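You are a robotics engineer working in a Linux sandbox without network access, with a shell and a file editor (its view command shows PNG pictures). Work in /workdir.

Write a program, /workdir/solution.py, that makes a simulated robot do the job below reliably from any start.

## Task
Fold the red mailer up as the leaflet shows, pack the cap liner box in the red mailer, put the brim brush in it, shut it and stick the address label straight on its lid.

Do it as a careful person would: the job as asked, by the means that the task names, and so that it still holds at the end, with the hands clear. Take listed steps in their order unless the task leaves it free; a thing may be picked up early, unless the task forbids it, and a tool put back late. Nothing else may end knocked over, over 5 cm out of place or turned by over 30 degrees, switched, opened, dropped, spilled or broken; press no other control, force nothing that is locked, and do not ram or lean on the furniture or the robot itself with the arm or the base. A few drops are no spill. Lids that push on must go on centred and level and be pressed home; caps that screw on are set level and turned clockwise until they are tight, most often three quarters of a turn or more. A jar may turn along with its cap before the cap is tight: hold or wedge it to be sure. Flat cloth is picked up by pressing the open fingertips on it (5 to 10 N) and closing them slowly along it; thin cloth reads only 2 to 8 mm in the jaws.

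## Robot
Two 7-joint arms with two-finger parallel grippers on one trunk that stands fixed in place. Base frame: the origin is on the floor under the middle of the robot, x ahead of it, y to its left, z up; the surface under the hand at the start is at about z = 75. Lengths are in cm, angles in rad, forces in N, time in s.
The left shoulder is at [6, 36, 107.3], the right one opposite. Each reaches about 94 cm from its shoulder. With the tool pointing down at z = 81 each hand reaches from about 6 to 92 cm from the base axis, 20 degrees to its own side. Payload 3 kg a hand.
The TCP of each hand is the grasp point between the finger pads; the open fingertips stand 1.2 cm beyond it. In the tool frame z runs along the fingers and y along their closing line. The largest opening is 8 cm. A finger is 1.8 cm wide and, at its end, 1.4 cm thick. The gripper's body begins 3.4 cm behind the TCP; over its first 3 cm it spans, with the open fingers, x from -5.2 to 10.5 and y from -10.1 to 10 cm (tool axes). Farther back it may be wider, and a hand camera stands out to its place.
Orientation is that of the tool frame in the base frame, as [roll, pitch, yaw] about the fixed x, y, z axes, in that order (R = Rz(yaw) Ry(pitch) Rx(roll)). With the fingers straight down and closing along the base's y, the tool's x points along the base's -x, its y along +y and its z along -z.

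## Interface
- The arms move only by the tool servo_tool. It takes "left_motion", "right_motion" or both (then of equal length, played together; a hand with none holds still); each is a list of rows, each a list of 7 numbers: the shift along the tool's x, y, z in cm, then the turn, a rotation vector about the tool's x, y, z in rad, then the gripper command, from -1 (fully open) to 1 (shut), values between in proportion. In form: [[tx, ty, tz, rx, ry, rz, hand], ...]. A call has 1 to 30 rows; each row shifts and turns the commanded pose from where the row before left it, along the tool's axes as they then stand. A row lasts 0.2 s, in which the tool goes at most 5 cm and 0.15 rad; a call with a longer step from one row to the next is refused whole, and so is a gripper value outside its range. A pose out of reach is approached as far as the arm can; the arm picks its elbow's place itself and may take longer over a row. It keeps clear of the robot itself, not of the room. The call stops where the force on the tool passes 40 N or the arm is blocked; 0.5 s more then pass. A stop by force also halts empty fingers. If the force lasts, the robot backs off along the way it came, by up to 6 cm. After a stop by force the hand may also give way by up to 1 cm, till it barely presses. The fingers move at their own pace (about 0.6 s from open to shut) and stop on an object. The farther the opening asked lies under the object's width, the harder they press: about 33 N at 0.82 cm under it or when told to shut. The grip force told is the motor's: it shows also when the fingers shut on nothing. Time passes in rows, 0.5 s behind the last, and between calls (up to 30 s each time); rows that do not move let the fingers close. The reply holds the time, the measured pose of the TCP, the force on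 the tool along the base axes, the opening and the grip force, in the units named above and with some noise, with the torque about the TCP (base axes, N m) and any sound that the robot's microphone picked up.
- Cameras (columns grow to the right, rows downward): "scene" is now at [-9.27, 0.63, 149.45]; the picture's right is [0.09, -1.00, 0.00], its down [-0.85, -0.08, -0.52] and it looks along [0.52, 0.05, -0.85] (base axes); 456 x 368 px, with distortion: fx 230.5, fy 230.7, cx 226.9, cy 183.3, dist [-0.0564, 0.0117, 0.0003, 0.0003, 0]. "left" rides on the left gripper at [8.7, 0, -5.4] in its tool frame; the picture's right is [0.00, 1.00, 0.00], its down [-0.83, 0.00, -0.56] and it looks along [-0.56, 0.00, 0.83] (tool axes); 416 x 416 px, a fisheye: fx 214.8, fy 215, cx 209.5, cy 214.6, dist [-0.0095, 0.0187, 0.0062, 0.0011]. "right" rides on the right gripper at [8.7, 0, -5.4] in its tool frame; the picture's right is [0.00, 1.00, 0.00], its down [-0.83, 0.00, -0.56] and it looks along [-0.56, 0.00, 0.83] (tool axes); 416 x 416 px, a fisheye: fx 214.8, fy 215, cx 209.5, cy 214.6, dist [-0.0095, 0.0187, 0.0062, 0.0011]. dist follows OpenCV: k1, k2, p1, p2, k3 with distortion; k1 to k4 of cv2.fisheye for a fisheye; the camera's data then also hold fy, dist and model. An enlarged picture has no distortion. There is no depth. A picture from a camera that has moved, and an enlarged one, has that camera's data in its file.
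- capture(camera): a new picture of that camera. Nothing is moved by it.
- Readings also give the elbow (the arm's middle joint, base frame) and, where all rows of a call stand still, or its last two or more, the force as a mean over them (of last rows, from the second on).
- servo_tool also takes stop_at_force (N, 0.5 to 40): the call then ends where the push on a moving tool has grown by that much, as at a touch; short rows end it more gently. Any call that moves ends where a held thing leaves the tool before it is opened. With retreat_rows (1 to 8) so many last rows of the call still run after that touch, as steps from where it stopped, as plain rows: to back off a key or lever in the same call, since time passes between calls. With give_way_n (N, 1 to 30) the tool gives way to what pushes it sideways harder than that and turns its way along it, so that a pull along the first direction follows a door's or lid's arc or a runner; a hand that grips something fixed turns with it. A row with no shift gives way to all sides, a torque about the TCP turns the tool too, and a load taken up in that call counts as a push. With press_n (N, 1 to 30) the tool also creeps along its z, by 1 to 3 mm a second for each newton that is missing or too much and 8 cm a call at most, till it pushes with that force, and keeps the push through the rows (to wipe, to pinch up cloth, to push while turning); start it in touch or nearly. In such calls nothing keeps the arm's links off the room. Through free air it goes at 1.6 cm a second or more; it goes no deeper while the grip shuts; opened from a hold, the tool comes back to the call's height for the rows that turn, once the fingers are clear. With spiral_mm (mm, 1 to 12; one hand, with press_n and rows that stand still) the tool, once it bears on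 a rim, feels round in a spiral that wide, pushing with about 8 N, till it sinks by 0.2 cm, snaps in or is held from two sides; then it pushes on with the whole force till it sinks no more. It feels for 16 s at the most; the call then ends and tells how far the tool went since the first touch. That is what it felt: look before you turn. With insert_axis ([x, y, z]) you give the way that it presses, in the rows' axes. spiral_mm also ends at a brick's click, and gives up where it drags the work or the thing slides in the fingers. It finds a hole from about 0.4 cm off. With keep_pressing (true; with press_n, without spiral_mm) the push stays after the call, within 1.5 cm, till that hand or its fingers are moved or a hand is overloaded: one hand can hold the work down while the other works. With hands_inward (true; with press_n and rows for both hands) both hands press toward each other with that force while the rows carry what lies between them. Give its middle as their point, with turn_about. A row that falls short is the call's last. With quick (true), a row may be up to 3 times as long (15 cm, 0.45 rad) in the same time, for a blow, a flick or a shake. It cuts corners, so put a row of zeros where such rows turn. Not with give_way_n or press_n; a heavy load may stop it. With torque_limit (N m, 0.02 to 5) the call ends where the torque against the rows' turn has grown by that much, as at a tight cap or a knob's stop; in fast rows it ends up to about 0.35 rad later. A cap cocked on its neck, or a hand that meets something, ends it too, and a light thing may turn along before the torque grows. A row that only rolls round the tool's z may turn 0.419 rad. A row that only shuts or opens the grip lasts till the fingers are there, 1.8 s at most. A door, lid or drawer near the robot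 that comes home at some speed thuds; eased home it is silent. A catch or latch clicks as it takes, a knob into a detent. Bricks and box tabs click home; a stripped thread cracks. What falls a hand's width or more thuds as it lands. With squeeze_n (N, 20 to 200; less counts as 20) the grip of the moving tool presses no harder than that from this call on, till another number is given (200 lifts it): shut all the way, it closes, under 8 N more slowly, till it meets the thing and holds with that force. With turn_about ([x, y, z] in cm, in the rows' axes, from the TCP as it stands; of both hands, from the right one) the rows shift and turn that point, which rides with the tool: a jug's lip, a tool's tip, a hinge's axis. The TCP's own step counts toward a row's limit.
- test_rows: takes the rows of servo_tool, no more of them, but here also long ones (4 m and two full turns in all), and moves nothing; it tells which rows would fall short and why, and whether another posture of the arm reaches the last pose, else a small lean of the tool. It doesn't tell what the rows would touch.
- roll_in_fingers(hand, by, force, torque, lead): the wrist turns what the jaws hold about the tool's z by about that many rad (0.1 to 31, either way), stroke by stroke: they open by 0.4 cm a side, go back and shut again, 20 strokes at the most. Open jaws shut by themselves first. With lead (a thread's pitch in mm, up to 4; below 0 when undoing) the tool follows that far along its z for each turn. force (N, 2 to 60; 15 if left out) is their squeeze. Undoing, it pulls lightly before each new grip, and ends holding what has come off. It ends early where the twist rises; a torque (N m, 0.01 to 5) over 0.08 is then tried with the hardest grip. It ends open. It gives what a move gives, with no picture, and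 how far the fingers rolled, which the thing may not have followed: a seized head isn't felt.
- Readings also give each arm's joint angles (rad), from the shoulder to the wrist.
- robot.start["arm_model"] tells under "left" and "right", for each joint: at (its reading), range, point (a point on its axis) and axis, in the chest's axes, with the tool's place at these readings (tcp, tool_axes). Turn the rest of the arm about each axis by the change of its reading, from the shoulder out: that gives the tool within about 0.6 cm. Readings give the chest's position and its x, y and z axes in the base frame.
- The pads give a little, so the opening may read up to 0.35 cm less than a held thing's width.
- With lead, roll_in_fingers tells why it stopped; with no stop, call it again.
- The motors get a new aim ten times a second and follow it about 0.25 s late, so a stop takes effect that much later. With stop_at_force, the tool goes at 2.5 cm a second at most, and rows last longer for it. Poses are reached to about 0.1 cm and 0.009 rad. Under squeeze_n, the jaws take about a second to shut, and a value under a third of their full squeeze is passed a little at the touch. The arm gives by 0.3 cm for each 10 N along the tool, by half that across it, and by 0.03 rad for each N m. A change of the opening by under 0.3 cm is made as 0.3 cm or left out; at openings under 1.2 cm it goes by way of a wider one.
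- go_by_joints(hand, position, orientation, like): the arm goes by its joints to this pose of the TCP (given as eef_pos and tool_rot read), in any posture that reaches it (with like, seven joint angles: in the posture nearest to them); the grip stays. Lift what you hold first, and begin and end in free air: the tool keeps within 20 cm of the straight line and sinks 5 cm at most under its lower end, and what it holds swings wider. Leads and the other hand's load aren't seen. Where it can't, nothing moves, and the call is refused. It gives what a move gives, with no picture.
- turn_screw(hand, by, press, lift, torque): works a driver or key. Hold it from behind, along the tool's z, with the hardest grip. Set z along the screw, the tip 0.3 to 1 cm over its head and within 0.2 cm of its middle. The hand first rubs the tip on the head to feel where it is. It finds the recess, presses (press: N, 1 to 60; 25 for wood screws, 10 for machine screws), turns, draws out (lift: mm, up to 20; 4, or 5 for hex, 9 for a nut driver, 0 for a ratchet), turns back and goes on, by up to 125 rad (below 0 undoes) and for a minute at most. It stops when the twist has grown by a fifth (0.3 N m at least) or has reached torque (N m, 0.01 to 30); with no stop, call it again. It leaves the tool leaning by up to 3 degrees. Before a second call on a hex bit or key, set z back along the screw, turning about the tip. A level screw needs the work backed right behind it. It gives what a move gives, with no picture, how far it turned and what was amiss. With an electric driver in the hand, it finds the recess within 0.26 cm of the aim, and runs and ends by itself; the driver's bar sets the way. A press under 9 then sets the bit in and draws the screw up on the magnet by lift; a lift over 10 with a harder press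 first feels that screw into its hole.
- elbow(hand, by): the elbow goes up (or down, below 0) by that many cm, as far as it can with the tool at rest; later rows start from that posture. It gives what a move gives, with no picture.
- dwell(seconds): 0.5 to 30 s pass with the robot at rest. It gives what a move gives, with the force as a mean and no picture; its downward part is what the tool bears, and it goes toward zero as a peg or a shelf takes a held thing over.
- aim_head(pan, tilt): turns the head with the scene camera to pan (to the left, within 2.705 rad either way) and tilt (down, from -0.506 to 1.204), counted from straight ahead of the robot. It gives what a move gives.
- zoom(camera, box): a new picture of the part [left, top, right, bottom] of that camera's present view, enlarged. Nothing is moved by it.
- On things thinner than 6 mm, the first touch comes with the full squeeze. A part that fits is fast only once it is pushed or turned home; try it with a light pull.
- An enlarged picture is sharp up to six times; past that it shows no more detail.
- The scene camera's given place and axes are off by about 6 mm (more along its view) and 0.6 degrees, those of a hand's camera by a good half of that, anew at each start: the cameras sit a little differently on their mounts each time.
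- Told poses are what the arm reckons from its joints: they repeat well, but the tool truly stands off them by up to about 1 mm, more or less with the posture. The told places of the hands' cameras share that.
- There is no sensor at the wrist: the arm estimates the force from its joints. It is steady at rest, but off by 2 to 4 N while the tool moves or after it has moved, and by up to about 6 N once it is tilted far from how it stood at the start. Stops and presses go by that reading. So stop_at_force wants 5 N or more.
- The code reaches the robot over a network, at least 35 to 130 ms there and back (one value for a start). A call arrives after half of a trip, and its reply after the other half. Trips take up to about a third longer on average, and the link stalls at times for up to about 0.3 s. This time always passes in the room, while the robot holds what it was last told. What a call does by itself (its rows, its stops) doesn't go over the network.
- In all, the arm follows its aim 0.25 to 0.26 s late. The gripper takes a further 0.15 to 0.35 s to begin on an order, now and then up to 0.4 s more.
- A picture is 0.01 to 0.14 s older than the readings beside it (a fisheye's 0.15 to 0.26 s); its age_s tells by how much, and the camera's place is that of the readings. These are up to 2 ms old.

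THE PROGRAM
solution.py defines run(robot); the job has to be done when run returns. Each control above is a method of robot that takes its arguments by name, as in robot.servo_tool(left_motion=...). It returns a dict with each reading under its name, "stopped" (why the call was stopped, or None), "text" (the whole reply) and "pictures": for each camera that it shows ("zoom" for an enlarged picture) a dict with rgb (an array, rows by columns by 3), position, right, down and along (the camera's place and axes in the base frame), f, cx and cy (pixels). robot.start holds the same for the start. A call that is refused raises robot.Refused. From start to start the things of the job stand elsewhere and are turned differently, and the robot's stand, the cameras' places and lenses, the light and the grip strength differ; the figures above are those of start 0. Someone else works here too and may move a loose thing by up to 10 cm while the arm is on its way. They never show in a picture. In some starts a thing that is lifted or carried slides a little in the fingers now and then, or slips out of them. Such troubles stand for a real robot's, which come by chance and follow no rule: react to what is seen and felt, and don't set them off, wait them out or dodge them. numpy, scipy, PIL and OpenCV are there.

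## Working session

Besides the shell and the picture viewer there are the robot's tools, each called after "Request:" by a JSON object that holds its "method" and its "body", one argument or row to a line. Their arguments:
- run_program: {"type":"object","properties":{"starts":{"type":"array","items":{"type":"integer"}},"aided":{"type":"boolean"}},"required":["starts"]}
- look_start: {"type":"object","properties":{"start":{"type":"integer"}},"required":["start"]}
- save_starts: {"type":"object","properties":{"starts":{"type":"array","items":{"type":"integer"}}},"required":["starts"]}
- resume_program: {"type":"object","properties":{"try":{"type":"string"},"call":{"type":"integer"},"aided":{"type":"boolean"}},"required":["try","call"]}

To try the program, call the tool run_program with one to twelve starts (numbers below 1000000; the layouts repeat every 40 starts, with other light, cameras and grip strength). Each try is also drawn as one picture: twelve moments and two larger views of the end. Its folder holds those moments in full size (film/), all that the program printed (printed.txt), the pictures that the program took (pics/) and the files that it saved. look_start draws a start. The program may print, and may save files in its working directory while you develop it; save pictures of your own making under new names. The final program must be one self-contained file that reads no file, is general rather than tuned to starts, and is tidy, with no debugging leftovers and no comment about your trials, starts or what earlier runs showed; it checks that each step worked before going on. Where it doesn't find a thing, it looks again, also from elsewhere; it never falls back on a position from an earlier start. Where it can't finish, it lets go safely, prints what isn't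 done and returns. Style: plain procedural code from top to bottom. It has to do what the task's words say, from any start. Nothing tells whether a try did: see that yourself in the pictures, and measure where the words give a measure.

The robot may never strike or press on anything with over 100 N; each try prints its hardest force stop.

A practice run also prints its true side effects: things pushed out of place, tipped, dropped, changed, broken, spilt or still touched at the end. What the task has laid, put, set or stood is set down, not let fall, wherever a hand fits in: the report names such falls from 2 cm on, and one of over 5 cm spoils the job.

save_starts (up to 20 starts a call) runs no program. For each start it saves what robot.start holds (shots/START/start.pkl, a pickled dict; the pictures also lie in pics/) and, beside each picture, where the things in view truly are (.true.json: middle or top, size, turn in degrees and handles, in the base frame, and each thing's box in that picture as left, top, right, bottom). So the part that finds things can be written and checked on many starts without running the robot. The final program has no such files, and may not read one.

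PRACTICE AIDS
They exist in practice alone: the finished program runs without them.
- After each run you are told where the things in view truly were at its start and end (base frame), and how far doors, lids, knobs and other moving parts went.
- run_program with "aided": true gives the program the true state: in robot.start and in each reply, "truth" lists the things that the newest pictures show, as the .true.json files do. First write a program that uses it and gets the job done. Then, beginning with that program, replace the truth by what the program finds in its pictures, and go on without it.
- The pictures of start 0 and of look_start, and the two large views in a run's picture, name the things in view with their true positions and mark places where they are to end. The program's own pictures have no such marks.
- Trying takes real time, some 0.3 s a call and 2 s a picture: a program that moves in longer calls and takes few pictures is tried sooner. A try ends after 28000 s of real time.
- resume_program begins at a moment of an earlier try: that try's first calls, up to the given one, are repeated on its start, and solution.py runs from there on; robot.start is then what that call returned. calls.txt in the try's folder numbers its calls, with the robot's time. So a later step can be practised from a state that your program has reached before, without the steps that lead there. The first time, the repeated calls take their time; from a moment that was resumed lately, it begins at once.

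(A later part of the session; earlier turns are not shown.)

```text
truly, parts that move: red mailer front wall turns from 90 (shut) to 0 (open) degrees: 0 at the start, 0 to 146.5 on the way, 89.2 at the end; red mailer left front ear turns from 90 (shut) to 0 (open) degrees: -0 at the start, -22.7 to 152.4 on the way, 89.4 at the end; red mailer right front ear turns from 90 (shut) to 0 (open) degrees: -0 at the start, -22.7 to 151.9 on the way, 89.4 at the end; red mailer left outer wall turns from 90 (shut) to 0 (open) degrees: -0 at the start, -0 to 90.4 on the way, 89.5 at the end; red mailer right outer wall turns from 90 (shut) to 0 (open) degrees: -0 at the start, -0.8 to 90.4 on the way, 89.6 at the end; red mailer left wall top turns from 90 (shut) to 0 (open) degrees: -0 at the start, -0 to 97.5 on the way, 89.8 at the end; red mailer right wall top turns from 90 (shut) to 0 (open) degrees: -0 at the start, -0.3 to 98.5 on the way, 94.8 at the end; red mailer back wall turns from 90 (shut) to 0 (open) degrees: -0 at the start, -0 to 153.3 on the way, 91.2 at the end
Setback in trying to roll the right wall over its ears: a hand could not go its way.
The right hand is held up: a hand could not go its way.
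The right hand is held up: a hand could not go its way.
Setback in trying to pack the cap liner box: the liner is not in the fingers.
The mailer is folded, packed, shut and labelled.

start 248: the program ran to its end; ended at 758 s after 471 calls; force stops 0; side effects: none; picture: runs/110_start248/film.png
truly, at the start (base frame, cm): red mailer middle [59.4, 11.0, 75.1], turned -77.0 degrees; cap liner box middle [59.0, -28.5, 76.6], turned -84.0 degrees; red mailer inside top [59.7, 11.0, 75.3], turned -77.0 degrees; brim brush middle [51.5, -29.2, 76.7], turned -84.0 degrees; address label middle [70.0, -27.4, 83.3], turned -84.0 degrees; red mailer left front ear middle [49.4, 19.0, 75.1], turned to -0.0 degrees (shut 90.0, open 0.0); red mailer front wall middle [51.7, 9.1, 75.1], turned to 0.0 degrees (shut 90.0, open 0.0); red mailer left outer wall middle [56.7, 22.0, 75.1], turned to -0.0 degrees (shut 90.0, open 0.0); red mailer left wall top middle [55.9, 25.3, 75.1], turned to -0.0 degrees (shut 90.0, open 0.0); red mailer left inner wall middle [55.1, 28.5, 75.1], turned to -0.0 degrees (shut 90.0, open 0.0); red mailer right front ear middle [54.1, -0.7, 75.1], turned to -0.0 degrees (shut 90.0, open 0.0); red mailer left back ear middle [64.6, 22.6, 75.1], turned to 0.0 degrees (shut 90.0, open 0.0); red mailer back wall middle [67.1, 12.8, 75.1], turned to -0.0 degrees (shut 90.0, open 0.0); parcel board middle [64.5, -28.0, 75.4], turned -84.0 degrees; red mailer right outer wall middle [62.0, -0.1, 75.1], turned to -0.0 degrees (shut 90.0, open 0.0); label feeder middle [74.0, -27.1, 79.5], turned -84.0 degrees
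truly, at the end (base frame, cm): red mailer middle [52.3, 7.9, 75.1], turned -88.0 degrees; address label middle [52.3, 5.1, 81.2], turned -88.0 degrees; red mailer right wall top middle [52.5, -0.2, 81.3], turned to 86.1 degrees (shut 90.0, open 0.0); red mailer left wall top middle [52.0, 15.9, 81.3], turned to 89.8 degrees (shut 90.0, open 0.0); red mailer right outer wall middle [52.5, -0.5, 78.2], turned to 89.6 degrees (shut 90.0, open 0.0); red mailer left outer wall middle [52.0, 16.2, 78.2], turned to 89.5 degrees (shut 90.0, open 0.0); red mailer right inner wall middle [52.5, 0.2, 78.3], turned to 93.2 degrees (shut 90.0, open 0.0); red mailer left inner wall middle [52.0, 15.5, 78.3], turned to 89.5 degrees (shut 90.0, open 0.0); red mailer lid middle [52.3, 7.9, 81.0], turned to 91.5 degrees (shut 90.0, open 0.0); red mailer front wall middle [47.3, 7.7, 78.2], turned to 89.2 degrees (shut 90.0, open 0.0); red mailer tuck flap middle [47.6, 7.7, 78.1], turned to 88.1 degrees (shut 90.0, open 0.0); red mailer back wall middle [57.1, 8.0, 78.2], turned to 91.3 degrees (shut 90.0, open 0.0); parcel board middle [64.4, -28.0, 75.4], turned -84.0 degrees; label feeder middle [74.0, -27.1, 79.5], turned -84.0 degrees; box lid middle [81.3, 45.8, 85.0], turned -88.0 degrees; baseball cap middle [82.2, 46.4, 79.9], its own corners [[67.3, 52.9, 76.5], [68.3, 38.0, 76.3], [89.3, 38.8, 76.5], [95.0, 55.7, 81.2]], 68% lying open
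truly, parts that move: red mailer left front ear turns from 90 (shut) to 0 (open) degrees: -0 at the start, -19.3 to 153 on the way, 89.4 at the end; red mailer front wall turns from 90 (shut) to 0 (open) degrees: 0 at the start, 0 to 145.2 on the way, 89.2 at the end; red mailer left outer wall turns from 90 (shut) to 0 (open) degrees: -0 at the start, -0 to 90.4 on the way, 89.5 at the end; red mailer left wall top turns from 90 (shut) to 0 (open) degrees: -0 at the start, -0 to 97.6 on the way, 89.8 at the end; red mailer left inner wall turns from 90 (shut) to 0 (open) degrees: -0 at the start, -0 to 109.3 on the way, 89.5 at the end; red mailer right front ear turns from 90 (shut) to 0 (open) degrees: -0 at the start, -19.3 to 156 on the way, 89.4 at the end; red mailer left back ear turns from 90 (shut) to 0 (open) degrees: 0 at the start, -42.9 to 148.3 on the way, 89.4 at the end; red mailer back wall turns from 90 (shut) to 0 (open) degrees: -0 at the start, -0 to 152.9 on the way, 91.3 at the end
The mailer is folded, packed, shut and labelled.
```

```bash
cd /workdir; ls runs | tail -30; wc -l src/*.py solution.py; cat runs/110_start238/printed.txt; cat runs/110_start240/printed.txt
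```

```text
106_start223
107_start224
107_start225
107_start226
107_start227
107_start228
107_start229
107_start230
107_start231
107_start232
107_start233
107_start234
107_start235
108_start212
108_start224
108_start226
108_start228
109_start206
110_start236
110_start237
110_start238
110_start239
110_start240
110_start241
110_start242
110_start243
110_start244
110_start245
110_start246
110_start248
   276 src/a_core.py
   212 src/b_find.py
   399 src/b_see.py
   644 src/c_fold.py
   392 src/d_pack.py
   108 src/dry.py
    70 src/y_truth.py
   137 src/z_dev.py
  1878 solution.py
  4116 total
Setback in trying to pack the cap liner box: the liner has slipped out.
Stopped: the liner cannot be found. Not done: pack the cap liner box; put the brim brush in; shut the mailer; stick the label on.
Setback in trying to roll the right wall over its ears: stopped in row 5 (right hand): the force on the tool passed its limit at 46 N (the readings are from after the stop); the commanded pose is now the measured one.
Setback in trying to roll the right wall over its ears: stopped in row 5 (right hand): the force on the tool passed its limit at 51 N (the readings are from after the stop); the commanded pose is now the measured one.
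Setback in trying to roll the right wall over its ears: stopped in row 8 (right hand): the force on the tool passed its limit at 44 N (the readings are from after the stop); the commanded pose is now the measured one.
Setback in trying to roll the right wall over its ears: the right wall has not clicked.
Setback in trying to roll the right wall over its ears: the right wall has not clicked.
Setback in trying to roll the right wall over its ears: the right wall has not clicked.
Setback in trying to pack the cap liner box: the liner is not in the fingers.
Setback in trying to put the brim brush in: the brush has slipped out.
Stopped: the brush cannot be found. Not done: put the brim brush in; shut the mailer; stick the label on.
```

```bash
cd /workdir; cat src/a_core.py src/b_see.py
```

```text
"""Fold the red mailer, pack the liner box and the brush, shut it and label it.

Lengths are in cm and angles in degrees unless they go to the robot. The mailer's
frame lies on the table under the middle of its base: x to the right as seen from
its front wall, y toward its lid, z up.
"""
import re
from contextlib import suppress
from itertools import product

import cv2
import numpy as np
from scipy.spatial.transform import Rotation

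TABLE = 75.0
HANDS = ("left", "right")
SIGN = {"left": -1, "right": 1}
OTHER = {"left": "right", "right": "left"}
SHOULDER = {"left": np.array([6.0, 36.0]), "right": np.array([6.0, -36.0])}
DOWN = (0, 0, -1)
ELBOW_UP = [0.0, 0.0, 0.0, 2.2, 0.0, 1.0, 0.0]  # joint angles of either arm
ELBOW_OUT = [-0.7, 0.6, 0.9, 2.2, -1.7, 0.7, 0.3]  # of the right arm: keeps its wrist bent while it points ahead

S = {}  # the robot, the state of its hands and what is known about the scene


class Setback(Exception):
    """A step went wrong, and may be tried again from a fresh look."""


class Unfinished(Exception):
    """The job cannot be carried on."""


def check(condition, trouble):
    if not condition:
        raise Setback(trouble)


# ---------------------------------------------------------------- geometry

def sind(a):
    return np.sin(np.radians(a))


def cosd(a):
    return np.cos(np.radians(a))


def unit(v):
    return np.asarray(v, float) / np.linalg.norm(v)


def spin(axis, angle):
    return Rotation.from_rotvec(unit(axis) * np.radians(angle)).as_matrix()


def pose(place, axes=np.eye(3)):
    T = np.eye(4)
    T[:3, :3], T[:3, 3] = axes, place
    return T


def level(x, y, yaw, z=TABLE):
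    return pose([x, y, z], spin([0, 0, 1], yaw))


def yaw_of(T):
    return np.degrees(np.arctan2(T[1, 0], T[0, 0]))


def apply(T, points):
    return np.asarray(points, float) @ T[:3, :3].T + T[:3, 3]


def between(A, B, share):
    twist = Rotation.from_matrix(A[:3, :3].T @ B[:3, :3]).as_rotvec()
    return pose(A[:3, 3] + share * (B[:3, 3] - A[:3, 3]),
                A[:3, :3] @ Rotation.from_rotvec(share * twist).as_matrix())


def gap(A, B):
    """Distance (cm) and turn (rad) between two poses."""
    return (np.linalg.norm(A[:3, 3] - B[:3, 3]),
            Rotation.from_matrix(A[:3, :3].T @ B[:3, :3]).magnitude())


def tool(tips, along, closing, frame=None):
    """Tool pose from the fingertips' place, the fingers' direction and their closing line.

    All are given in the mailer's frame unless another is named. The hand's camera
    comes to lie on the side of closing x along.
    """
    z = unit(along)
    x = unit(np.cross(closing, z))
    T = pose(np.asarray(tips, float) - 1.2 * z, np.column_stack([x, np.cross(z, x), z]))
    return (S["mailer"] if frame is None else frame) @ T


def raised(T, height):
    return pose([0, 0, height]) @ T


def shifted(T, offset):
    """T moved along the mailer's axes."""
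    return pose(S["mailer"][:3, :3] @ offset) @ T


def drawn_back(T, length):
    return T @ pose([0, 0, -length])


def leaned(T, angle):
    """T turned about the fingertips so that the wrist goes toward the camera's side."""
    return T @ pose([0, 0, 1.2], spin([0, 1, 0], -angle)) @ pose([0, 0, -1.2])


# ---------------------------------------------------------------- moving the hands

def read(reply):
    for hand in HANDS:
        axes = Rotation.from_euler("xyz", reply[hand + "_tool_rot"]).as_matrix()
        S["at"][hand] = pose(reply[hand + "_eef_pos"], axes)
        S["force"][hand] = np.array(reply[hand + "_wrist_force"], float)
        S["width"][hand] = reply[hand + "_width"]
        S["wound"][hand] = abs(reply[hand + "_joint angles"][0]) > 1.5 or abs(reply[hand + "_joint angles"][2]) > 0.95
        S["elbow"][hand] = np.array(reply[hand + "_elbow"], float)
    S["clicks"] += "click" in reply["text"]
    S["last"] = reply  #dev


def aim(hand):
    return S["aim"][hand]


def risen(hand, height):
    """The hand's aim, lifted to at least that height over the table."""
    return raised(aim(hand), max(TABLE + height - aim(hand)[2, 3], 0))


def wait(seconds):
    """Rests, and draws the aim of each unloaded hand toward where that hand has settled."""
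    read(S["robot"].dwell(seconds=seconds))
    for hand in HANDS:
        if np.linalg.norm(S["force"][hand]) < 4:
            S["aim"][hand] = between(aim(hand), S["at"][hand], 0.3)


def loaded(hand):
    return S["load"] is not None and S["load"]["hand"] == hand


def check_load():
    check(S["width"][S["load"]["hand"]] > 1, f"the {S['load']['name']} has slipped out")


def into_rows(ways, step, turn):
    """Cuts the hands' ways into equally many (pose, opening) rows."""
    last = {hand: (aim(hand), S["opening"][hand]) for hand in ways}
    rows = {hand: [] for hand in ways}
    for i in range(max(map(len, ways.values()))):
        goal = {}
        for hand, way in ways.items():
            point = way[min(i, len(way) - 1)]
            goal[hand] = point if isinstance(point, tuple) else (point, last[hand][1])
        size = max(max(np.divide(gap(last[hand][0], goal[hand][0]), (step, turn))) for hand in ways)
        count = max(1, int(np.ceil(size - 1e-6)))
        for hand in ways:
            (A, a), (B, b) = last[hand], goal[hand]
            rows[hand] += [(between(A, B, k / count), a + (b - a) * k / count) for k in range(1, count + 1)]
        last = goal
    return rows


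def move(ways, step=4.0, turn=0.145, retries=1, **options):
    """Takes each hand named along its list of poses or (pose, opening) pairs.

    step and turn are the most it does in one row. After a stop it goes on as often
    as retries allows; a flap that springs out of the jaws counts for little.
    """
    while True:
        rows = into_rows(ways, step, turn)
        motions = {}
        for hand in rows:
            motions[hand + "_motion"] = []
            for T, opening in rows[hand][:30]:
                D = np.linalg.inv(aim(hand)) @ T
                opening = 0 if loaded(hand) else opening
                grip = np.clip(1 - opening / 4, -1, 1)
                row = [*D[:3, 3], *Rotation.from_matrix(D[:3, :3]).as_rotvec(), grip]
                motions[hand + "_motion"].append([float(v) for v in row])
                S["aim"][hand], S["opening"][hand] = T, opening
        reply = S["robot"].servo_tool(**motions, **options)
        read(reply)
        heard(reply)  #dev
        missed = False
        for hand in HANDS:
            short = any(key.startswith(hand + " hand") for key in reply)
            if reply["stopped"] or short:
                missed |= short and max(np.divide(gap(S["at"][hand], aim(hand)), (1.5, 0.1))) > 1
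                S["aim"][hand] = S["at"][hand]
        done = 30
        if reply["stopped"]:
            retries -= 0.2 if "left the tool" in reply["stopped"] else 1
            row = re.search(r"row (\d+)", reply["stopped"])
            done = int(row.group(1)) - 1 if row else 0
            if S["load"] and S["load"]["name"] != "label":
                wait(1)
                check_load()
        check(retries >= 0 and not missed, reply["stopped"] or "a hand could not go its way")
        ways = {hand: rows[hand][done:] for hand in rows}
        if not any(ways.values()):
            return


def go(hand, *way, **options):
    move({hand: list(way)}, **options)


def jaws(hand, opening, rows=1, **options):
    go(hand, *[(aim(hand), opening)] * rows, **options)


def route(hand, T, opening, lift):
    """Up, over and down to T; a long turn goes with the camera toward the robot."""
    A = aim(hand)
    height = max(A[2, 3], T[2, 3]) + lift
    way = [raised(A, height - A[2, 3]), raised(T, height - T[2, 3]), T]
    if gap(A, T)[1] > 1.9:
        way.insert(1, tool([*(A[:2, 3] + T[:2, 3]) / 2, height - 1.2], DOWN, [0, 1, 0], np.eye(4)))
    return [(P, opening) for P in way]


def travel(hand, T, opening, lift=3.0):
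    go(hand, *route(hand, T, opening, lift), step=4.5)


def go_in_posture(hand, T, like):
    """Goes to T by the joints, in the posture nearest to the one given."""
    angles = Rotation.from_matrix(T[:3, :3]).as_euler("xyz")
    try:
        read(S["robot"].go_by_joints(hand=hand, position=T[:3, 3].tolist(), orientation=angles.tolist(), like=like))
    except S["robot"].Refused:
        print(f"The {hand} arm keeps its posture.")
    S["aim"][hand] = S["at"][hand]


def easing_down(T):
    return [raised(T, z) for z in (0.8, 0.45, 0.28, 0.14, 0)]


def lift_off(hand, height):
    go(hand, *[raised(aim(hand), z) for z in (0.4, 0.9, 1.8, height)], step=3)


def let_go(hand, opening=3.0):
    jaws(hand, opening)
    go(hand, drawn_back(aim(hand), 5), step=3)


def within_reach(hand, T):
    """T moved toward or away from the shoulder till the arm gets there with ease."""
    out = T[:2, 3] - SHOULDER[hand]
    distance = np.linalg.norm(out)
    return pose([*(out * (np.clip(distance, 40, 75) / distance - 1)), 0]) @ T


def parked(hand, y=-5, z=21):
    """Beside the mailer and above it, with the camera looking in at it."""
    s = SIGN[hand]
    T = tool([19 * s, y, z], DOWN, [0, -s, 0], level(*S["mailer"][:2, 3], np.clip(yaw_of(S["mailer"]), -125, -55)))
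    return pose([max(45 - T[0, 3], 0), 0, 0]) @ T


def park(*hands):
    move({hand: [raised(aim(hand), 4), (parked(hand), 8)] for hand in hands})


# ---------------------------------------------------------------- cameras

def project(view, points):
    """The pixels at which a view shows points of the base frame."""
    local = (points - view["frame"][:3, 3]) @ view["frame"][:3, :3]
    if view["fisheye"] is None:
        scale = 1 / np.maximum(local[..., 2], 1)
    else:
        radial = np.hypot(local[..., 0], local[..., 1]) + 1e-9
        angle = np.minimum(np.arctan2(radial, local[..., 2]), 1.6)
        scale = angle * np.polyval([*view["fisheye"][::-1], 1], angle ** 2) / radial
    return local[..., :2] * scale[..., None] * view["focal"] + view["centre"]


def sample(image, pixels, outside=0):
    flat = pixels.reshape(-1, 2).astype(np.float32)
    padded = np.resize(flat, (len(flat) // 1000 + 1, 1000, 2))
    values = cv2.remap(image, padded, None, cv2.INTER_LINEAR, borderValue=(outside,) * 3)
    return values.reshape(-1, *image.shape[2:])[:len(flat)].reshape(pixels.shape[:-1] + image.shape[2:])


def robot_balls(hand, own_camera):
    """Centres and radii of balls that cover an arm, or just the fingers for its own camera."""
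    half = S["width"][hand] / 2
    balls = [(0, s * (half + y), z, r) for s in (-1, 1) for y, z, r in
             ((0.7, 0.6, 1.2), (0.8, -0.6, 1.3), (1.4, -1.6, 1.5), (1.6, -3, 1.6))]
    if not own_camera:
        balls += [(0, y, z, 3.2) for y in np.linspace(-8, 8, 7) for z in (-5.8, -9)]
        balls += [(9.4, 0, -6.5, 3.4), (5, 0, -8, 3), (-3.5, 0, -7, 3), (0, 0, -14, 6.5), (0, 0, -19.5, 8)]
    balls = np.array(balls)
    centres, radii = apply(S["at"][hand], balls[:, :3]), balls[:, 3]
    if not own_camera:
        wrist, elbow = apply(S["at"][hand], [0, 0, -25]), S["elbow"][hand]
        links = [np.linspace(wrist, elbow, 10), np.linspace(elbow, [*SHOULDER[hand], 107], 7)]
        centres, radii = np.vstack([centres, *links]), np.r_[radii, [9.5] * 17]
    return centres, radii


def prepare(camera, picture):
    """A view: a picture with its corrected camera, its red parts and the parts that the robot hides."""
    frame = pose(picture["position"], np.column_stack([picture[k] for k in ("right", "down", "along")]))
    rgb = cv2.GaussianBlur(picture["rgb"].astype(np.float32), (0, 0), 0.7)
    view = dict(camera=camera, frame=frame @ S["correction"][camera], rgb=rgb, fisheye=picture.get("dist") if camera in HANDS else None,
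                focal=np.array([picture["f"], picture.get("fy", picture["f"])]), centre=np.array([picture["cx"], picture["cy"]]))
    r, g, b = cv2.split(cv2.GaussianBlur(rgb, (0, 0), 0.7))
    view["red"] = np.float32(r > 0.92 * (g + b) + 3)
    view["redness"] = rgb[..., 0] - 1.25 * rgb[..., 1]
    blind = np.zeros(rgb.shape[:2], np.float32)
    if camera in HANDS:
        rows, columns = np.indices(blind.shape)
        blind[(np.hypot(columns - picture["cx"], rows - picture["cy"]) > 1.08 * picture["f"])
              | (rows > picture["cy"] + 0.6 * picture["f"])] = 1
    for hand in HANDS:
        centres, radii = robot_balls(hand, hand == camera)
        local = apply(np.linalg.inv(view["frame"]), centres)
        reach = local[:, 2] if camera == "scene" else np.linalg.norm(local, axis=1)
        for pixel, radius, distance in zip(project(view, centres)[local[:, 2] > 2], radii[local[:, 2] > 2], reach[local[:, 2] > 2]):
            cv2.circle(blind, tuple(map(int, pixel)), int(1.05 * picture["f"] * radius / distance), 1, -1)
    view["blind"] = blind
    return view


# ---------------------------------------------------------------- the mailer's shape

def oblong(x0, x1, y0, y1):
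    return [(x0, y0), (x1, y0), (x1, y1), (x0, y1)]


def blank_panels():
    """name: (parent, a point on its hinge, the hinge's direction, outline), all in the flat blank."""
    tuck = [(6.8, 20.46), (6.8, 24.3), (6.2, 25.6), (4.8, 26.1)]
    panels = {
        "base": (None, (0, 0), (1, 0), oblong(-8.32, 8.32, -4.9, 4.9)),
        "front": ("base", (0, -4.9), (-1, 0), oblong(-8.15, 8.15, -11, -4.9)),
        "back": ("base", (0, 4.9), (1, 0), oblong(-8.15, 8.15, 4.9, 11)),
        "lid": ("back", (0, 11), (1, 0), oblong(-7.35, 7.35, 11, 20.46)),
        "tuck": ("lid", (0, 20.46), (1, 0), tuck + [(-x, y) for x, y in tuck[::-1]]),
    }
    ear = [(8, 5.25), (12.2, 5.25), (12.55, 5.6), (12.55, 9.3), (10.1, 10.75), (8, 10.85)]
    wing = [(7.2, 11.3), (8.6, 11.75), (10.1, 12.8), (11.4, 14), (12.5, 15.4), (12.5, 18.1), (7.2, 19.9)]
    for side, s in SIGN.items():
        for name, parent, outline in (
                ("front ear", "front", [(x, -y) for x, y in ear]), ("back ear", "back", ear), ("wing", "lid", wing),
                ("outer", "base", oblong(8.32, 14.43, -5.07, 5.07)), ("top", side + " outer", oblong(14.43, 15.1, -4.65, 4.65)),
                ("inner", side + " top", [(15.1, -4.62), (21.1, -4.35), (21.1, 4.35), (15.1, 4.62)])):
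            panels[f"{side} {name}"] = (parent, (s * outline[0][0], 0), (0, -s), [(s * x, y) for x, y in outline])
    return panels


def rim(outline):
    """Points along an outline, anticlockwise, and its direction at each of them."""
    corners = np.array(outline, float)
    if cv2.contourArea(np.float32(corners), True) < 0:
        corners = corners[::-1]
    points, directions = [], []
    for a, b in zip(corners, np.roll(corners, -1, 0)):
        count = int(np.linalg.norm(b - a) / 0.6) + 1
        points += [(*(a + (b - a) * k / count), 0) for k in range(count)]
        directions += [(*unit(b - a), 0)] * count
    return np.array(points), np.array(directions)


PANELS = blank_panels()
HINGES = list(PANELS)[1:]
RIMS = {name: rim(panel[3]) for name, panel in PANELS.items()}
CARD = 0.3


def tipping(angle):
    """Turns the base up about the hinge of the back wall."""
    return pose([0, 4.9, CARD / 2], spin([1, 0, 0], -angle)) @ pose([0, -4.9, -CARD / 2])


def panel_frames(mailer, fold):
    """For each panel, the pose that takes it from the flat blank to where it is."""
    frames = {"base": mailer @ tipping(fold["back"]) if S["tipped"] else mailer}
    for name in HINGES:
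        parent, point, axis, _ = PANELS[name]
        turn, point = cv2.Rodrigues(np.radians(fold[name]) * np.array([*axis, 0.0]))[0], np.array([*point, CARD / 2])
        frames[name] = frames[parent] @ pose(point - turn @ point, turn)
    return frames


def faces(view, frames):
    """For each panel, the rim of the face that a view sees, and which face that is (1: the inner one)."""
    for name, T in frames.items():
        side = 1 if (view["frame"][:3, 3] - T[:3, 3]) @ T[:3, 2] > CARD / 2 else -1
        yield name, apply(T, RIMS[name][0] + [0, 0, CARD * (side > 0)]), side


def silhouette(view, rims):
    drawn = np.zeros(view["red"].shape, np.uint8)
    pixels = np.int32(16 * project(view, np.vstack(rims)).clip(-2000, 2000))
    for polygon in np.split(pixels, np.cumsum([len(points) for points in rims])[:-1]):
        cv2.fillPoly(drawn, [polygon], 1, shift=4)
    return drawn


# ---------------------------------------------------------------- fitting the shape to the pictures

def unpack(state):
    """The mailer's pose and folds from a vector of x, y, yaw and the hinges' angles."""
    return level(*state[:3]), dict(zip(HINGES, state[3:]))


def mismatch(views, state):
    """The area (cm2, as a mean over the views) where the drawn mailer and the red in the pictures differ."""
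    frames, area = panel_frames(*unpack(state)), 0
    for view in views:
        drawn = silhouette(view, [points for _, points, _ in faces(view, frames)])
        area += (view["stake"] + np.vdot(drawn, view["cost"])) / len(views)
    return area


def search_pose(views, state, reach, turn):
    """The pose within reach (cm) and turn (degrees) at which the mailer covers the red best."""
    inside = []
    for name, T in panel_frames(np.eye(4), unpack(state)[1]).items():
        corners = RIMS[name][0][::max(len(RIMS[name][0]) // 5, 1)]
        inside += [] if name.endswith("top") else list(apply(T, 0.8 * corners + 0.2 * corners.mean(0)))
    steps = np.arange(-reach, reach + 0.1, 1.5)
    places = np.array([(state[0] + x, state[1] + y, TABLE) for x in steps for y in steps])
    reds = [np.where(view["blind"] > 0, np.float32(0.6), view["red"]) for view in views]
    trials = []
    for yaw in state[2] + np.arange(-turn, turn + 1, 8):
        points = places[:, None] + np.array(inside) @ spin([0, 0, 1], yaw).T
        score = sum(sample(red, project(view, points), 0.6).mean(1) for view, red in zip(views, reds))
        trials += [np.r_[places[k, :2], yaw, state[3:]] for k in np.argsort(-score)[:4]]
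    return min(trials, key=lambda trial: mismatch(views, trial))


def misfit(views, state, expected):
    return mismatch(views, state) + 0.04 * np.abs(state - expected)[3:].sum()


def descend(views, state, expected):
    """Changes the pose and the folds one by one for as long as that makes the drawing more like the pictures."""
    sizes = np.array([1.2, 1.2, 5] + [6 if name in ("back", "lid") else 0 if name.endswith("top") else 16 for name in HINGES])
    least = misfit(views, state, expected)
    for scale in (1, 1, 0.5, 0.5, 0.25):
        for k in np.flatnonzero(sizes):
            for step in (scale * sizes[k], -scale * sizes[k]):
                moved = False
                while (lower := misfit(views, trial := state + step * np.eye(len(state))[k], expected)) < least - 0.05:
                    state, least, moved = trial, lower, True
                if moved:
                    break
    return state


def search_folds(views, state, expected):
    """Tries the folds over their whole range, group by group."""
    groups = [(("back", "lid", "tuck"), [(back, lid, tuck) for back in (0, 20, 40, 60, 75, 90)
                                         for lid in (range(-60, 91, 15) if back > 70 else [0]) for tuck in (0, 55, 88)]),
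              (("front",), [(angle,) for angle in range(0, 91, 15)])]
    for side in HANDS:
        groups += [([f"{side} {part}" for part in ("outer", "top", "inner")],
                    [(outer, bend, bend) for outer in range(0, 91, 15) for bend in range(0, 91, 15)])]
        groups += [([f"{side} {part}"], [(angle,) for angle in range(-15, 91, 15)]) for part in ("front ear", "back ear", "wing")]
    for names, choices in groups * 2:
        trials = np.tile(state, (len(choices) + 1, 1))
        trials[1:, [3 + HINGES.index(name) for name in names]] = choices
        state = min(trials, key=lambda trial: misfit(views, trial, expected))
    return state


def outline_points(view, frames, reach):
    """Points on the drawn mailer's outline, their panels, and the way out of the outline in the picture."""
    seen = list(faces(view, frames))
    drawn = silhouette(view, [points for _, points, _ in seen]).astype(np.float32)
    points = np.vstack([points for _, points, _ in seen])
    along = np.vstack([side * RIMS[name][1] @ frames[name][:3, :3].T for name, _, side in seen])
    points = points + 0.2 * np.vstack([RIMS[name][1] @ frames[name][:3, :3].T for name, _, _ in seen])
    owners = np.repeat(np.arange(len(seen)), [len(rim_points) for _, rim_points, _ in seen])
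    pixels = project(view, points)
    tangent = project(view, points + 0.05 * along) - pixels
    length = np.linalg.norm(tangent, axis=1)
    out = tangent[:, ::-1] * [-1, 1] / (length[:, None] + 1e-9)
    keep = (length > 0.05) & (sample(drawn, pixels - 2.5 * out) > 0.9)
    for offset in (1.8, 3.5):
        keep &= sample(drawn, pixels + offset * out) < 0.1
    for offset in (-reach, 0, reach):
        keep &= sample(view["blind"], pixels + offset * out, 1) < 0.5
    return points[keep], owners[keep], pixels[keep], out[keep]


def edge_offsets(view, pixels, out, reach):
    """How far out from each pixel the red ends (NaN where it does not)."""
    offsets = np.arange(-reach - 2, reach + 2.1, 0.5)
    line = pixels[:, None] + offsets[:, None] * out[:, None]
    aside = out[:, None, ::-1] * [-1, 1]
    redness = sum(sample(view["redness"], line + k * aside) for k in (-1, 0, 1)) / 3
    red = sample(view["red"], line)
    fall = redness[:, 3:-5] - redness[:, 5:-3]
    worth = fall * (red[:, :-8] > 0.5) * (red[:, 8:] < 0.5) / (1 + (offsets[4:-4] / reach) ** 2)
    rows, best = np.arange(len(pixels)), worth.argmax(1).clip(1, fall.shape[1] - 2)
    before, peak, after = (fall[rows, best + k] for k in (-1, 0, 1))
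    nudge = (0.25 * (after - before) / np.maximum(2 * peak - before - after, 1e-3)).clip(-0.5, 0.5)
    return np.where(worth[rows, best] > 3, offsets[4:-4][best] + nudge, np.nan)


def carried_by():
    """Row: a panel. Column: a hinge. By how much that hinge turns that panel."""
    moved = np.zeros((len(PANELS), len(HINGES)))
    for row, name in enumerate(PANELS):
        while name != "base":
            moved[row, HINGES.index(name)], name = 1, PANELS[name][0]
    moved[:, HINGES.index("back")] -= S["tipped"]
    return moved


def fit_edges(views, state, expected, calibrate=False):
    """Fits the mailer's outline to the edges of the red. With calibrate, the cameras' mounts are fitted too.

    Returns the state and the share of the outline that was found where it is drawn. A camera
    that is too near to agree with the others costs only a little of that share.
    """
    cameras, count, moved = list(S["correction"]), len(state), carried_by()
    hinge_spread = [1.0 if calibrate else 4 if name.endswith("top") else 10 for name in HINGES]
    mount_spread = [(0.6 if camera == "scene" else 0.35) if calibrate else 0.04 for camera in cameras for _ in range(6)]
    spread = np.r_[3, 3, 10, hinge_spread, mount_spread, [0.4] * len(views)]
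    values = np.r_[state, np.zeros(len(spread) - count)]
    prior = np.r_[state[:3], expected[3:], values[count:]]
    for reach in (12, 12, 8, 8, 5, 3, 3, 3) if calibrate else (7, 5, 4, 3, 3):
        frames = panel_frames(*unpack(values[:count]))
        pivots = np.array([apply(frames[name], [*PANELS[name][1], CARD / 2]) for name in HINGES])
        axes = np.array([frames[name][:3, :2] @ PANELS[name][2] for name in HINGES])
        mounts = [pose(m[:3], cv2.Rodrigues(np.radians(m[3:]))[0]) for m in values[count:count + 18].reshape(3, 6)]
        slopes, misses = [], []
        for k, view in enumerate(views):
            c = cameras.index(view["camera"])
            view = dict(view, frame=view["frame"] @ mounts[c])
            points, owners, pixels, out = outline_points(view, frames, reach)
            pull = np.stack([((project(view, points + 0.01 * axis) - pixels) * out).sum(1) / 0.01 for axis in np.eye(3)], 1)
            slope = np.zeros((len(points), len(values)))
            slope[:, :2], slope[:, 2] = pull[:, :2], np.radians(np.cross(points - frames["base"][:3, 3], pull)[:, 2])
            slope[:, 3:count] = np.radians((np.cross(points[:, None] - pivots, pull[:, None]) * axes).sum(2)) * moved[owners]
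            lever = np.radians(np.cross(points - view["frame"][:3, 3], pull))
            slope[:, count + 6 * c:count + 6 * c + 6] = -np.hstack([pull @ view["frame"][:3, :3], lever @ view["frame"][:3, :3]])
            slope[:, count + 18 + k] = 1
            noise = np.hypot(0.6, 0.1 * np.linalg.norm(pull, axis=1))
            slopes.append(slope / noise[:, None])
            misses.append((edge_offsets(view, pixels, out, reach) - values[count + 18 + k]) / noise)
        slope, miss = np.vstack(slopes), np.concatenate(misses)
        weight = np.nan_to_num(0.3 / (1 + (miss / (reach / 3)) ** 2))
        normal = (slope.T * weight) @ slope + np.diag(spread ** -2.0)
        values += np.linalg.solve(normal, slope.T @ (weight * np.nan_to_num(miss)) + (prior - values) / spread ** 2)
    if calibrate:
        for camera, mount in zip(cameras, mounts):
            S["correction"][camera] = S["correction"][camera] @ mount
    S["fit"] = values[count:], len(miss)  #dev
    hits, points = np.array([((np.abs(each) < 2).sum(), len(each)) for each in misses]).T
    but_one = (hits.sum() - hits) / np.maximum(points.sum() - points, 120)
    return values[:count], max(hits.sum() / max(points.sum(), 120), 0.85 * but_one.max())


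def weigh_pixels(views, state):
    """Notes in each view what a pixel that is wrongly drawn or left out counts for."""
    middle = apply(level(*state[:3]), [0, 3, 4])
    for view in views:
        area = (max(np.linalg.norm(view["frame"][:3, 3] - middle), 12) / view["focal"][0]) ** 2 * (1 - view["blind"])
        view["stake"] = (area * view["red"]).sum()
        view["cost"] = (area * np.where(view["red"] > 0, -1, 0.7)).astype(np.float32)


def best_fit(views, starts, expected):
    fits = [fit_edges(views, start, expected) for start in starts]
    return min(fits, key=lambda fit: misfit(views, fit[0], expected) - 30 * fit[1])


# ---------------------------------------------------------------- looking at the mailer

def hand_view(hand):
    return prepare(hand, S["robot"].capture(camera=hand)["pictures"][hand])


def scene_view(middle, radius):
    """An enlarged view from the head of what lies within radius of middle."""
    whole = S["scene"]
    size = np.array(whole["red"].shape[::-1])
    half = min(whole["focal"][0] * radius / np.linalg.norm(whole["frame"][:3, 3] - middle), size.min() / 2)
    centre = project(whole, np.asarray(middle, float)).clip(half, size - half)
    box = [int(v) for v in (*(centre - half), *(centre + half))]
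    return prepare("scene", S["robot"].zoom(camera="scene", box=box)["pictures"]["zoom"])


def mailer_views():
    wait(0.5)
    return [*map(hand_view, HANDS), scene_view(apply(S["mailer"], [0, 5, 3]), 28)]


def believed():
    return np.r_[S["mailer"][:2, 3], yaw_of(S["mailer"]), [min(S["fold"][name], 93) for name in HINGES]]


def look():
    """Finds the mailer and its folds anew, near where they are thought to be. Returns the views."""
    views, expected = mailer_views(), believed()
    weigh_pixels(views, expected)
    state, share = best_fit(views, [expected, descend(views, expected, expected)], expected)
    if share < 0.85:
        state, share = best_fit(views, [state, search_folds(views, state, expected)], expected)
    if share < 0.78:
        found = search_pose(views, expected, 13.5, 32)
        state, share = best_fit(views, [state, descend(views, found, expected)], expected)
    seen(views, state, share)  #dev
    check(share > 0.65, "the mailer is not seen as it was expected")
    S["mailer"], S["fold"] = unpack(state)
    return views


def folded(ranges):
    return all(low < S["fold"][name] < high for name, (low, high) in ranges.items())


def moved_from(before, now, distance, turn):
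    return gap(before, now)[0] > distance or gap(before, now)[1] > np.radians(turn)


def look_before_touching():
    before = S["mailer"]
    look()
    check(not moved_from(before, S["mailer"], 1.0, 5), "the mailer has been moved")


def view_from_around(number):
    """Takes both hands to one of three pairs of viewpoints about the mailer, and looks."""
    ahead, aside, height, yaw = ((-10, 17, 30, 0), (-3, 20, 22, 45), (0, 22, 26, 90))[number]
    middle = apply(S["mailer"], [0, 3, 0])
    height = max(height, 33 * (S["fold"]["back"] > 20))
    move({hand: [(within_reach(hand, tool(middle + [ahead, -SIGN[hand] * aside, height], DOWN,
                                          spin([0, 0, 1], SIGN[hand] * yaw) @ [0, 1, 0], np.eye(4))), 8)] for hand in HANDS})
    return mailer_views()


def search_mailer(views):
    """The best fit of the mailer in any pose and state, and the share of its outline that was found."""
    expected = believed()
    weigh_pixels(views, expected)
    starts = [expected, search_pose(views, expected, 13.5, 32), search_pose(views, expected, 24, 180)]
    starts = [descend(views, search_folds(views, descend(views, start, expected), expected), expected) for start in starts]
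    state = min(starts, key=lambda start: misfit(views, start, expected) - 8 * cosd(start[2] - expected[2]))
    return fit_edges(views, state, state)


def find_mailer():
    """Searches for the mailer from one pair of viewpoints after another. It may have tipped onto its lid."""
    for number in (2, 1, 0):
        views = view_from_around(number)
        for tipped in (False, True):
            S["tipped"] = tipped
            state, share = search_mailer(views)
            seen(views, state, share)  #dev
            if share > 0.75:
                S["mailer"], S["fold"] = unpack(state)
                return
    raise Unfinished("the mailer cannot be made out")
```

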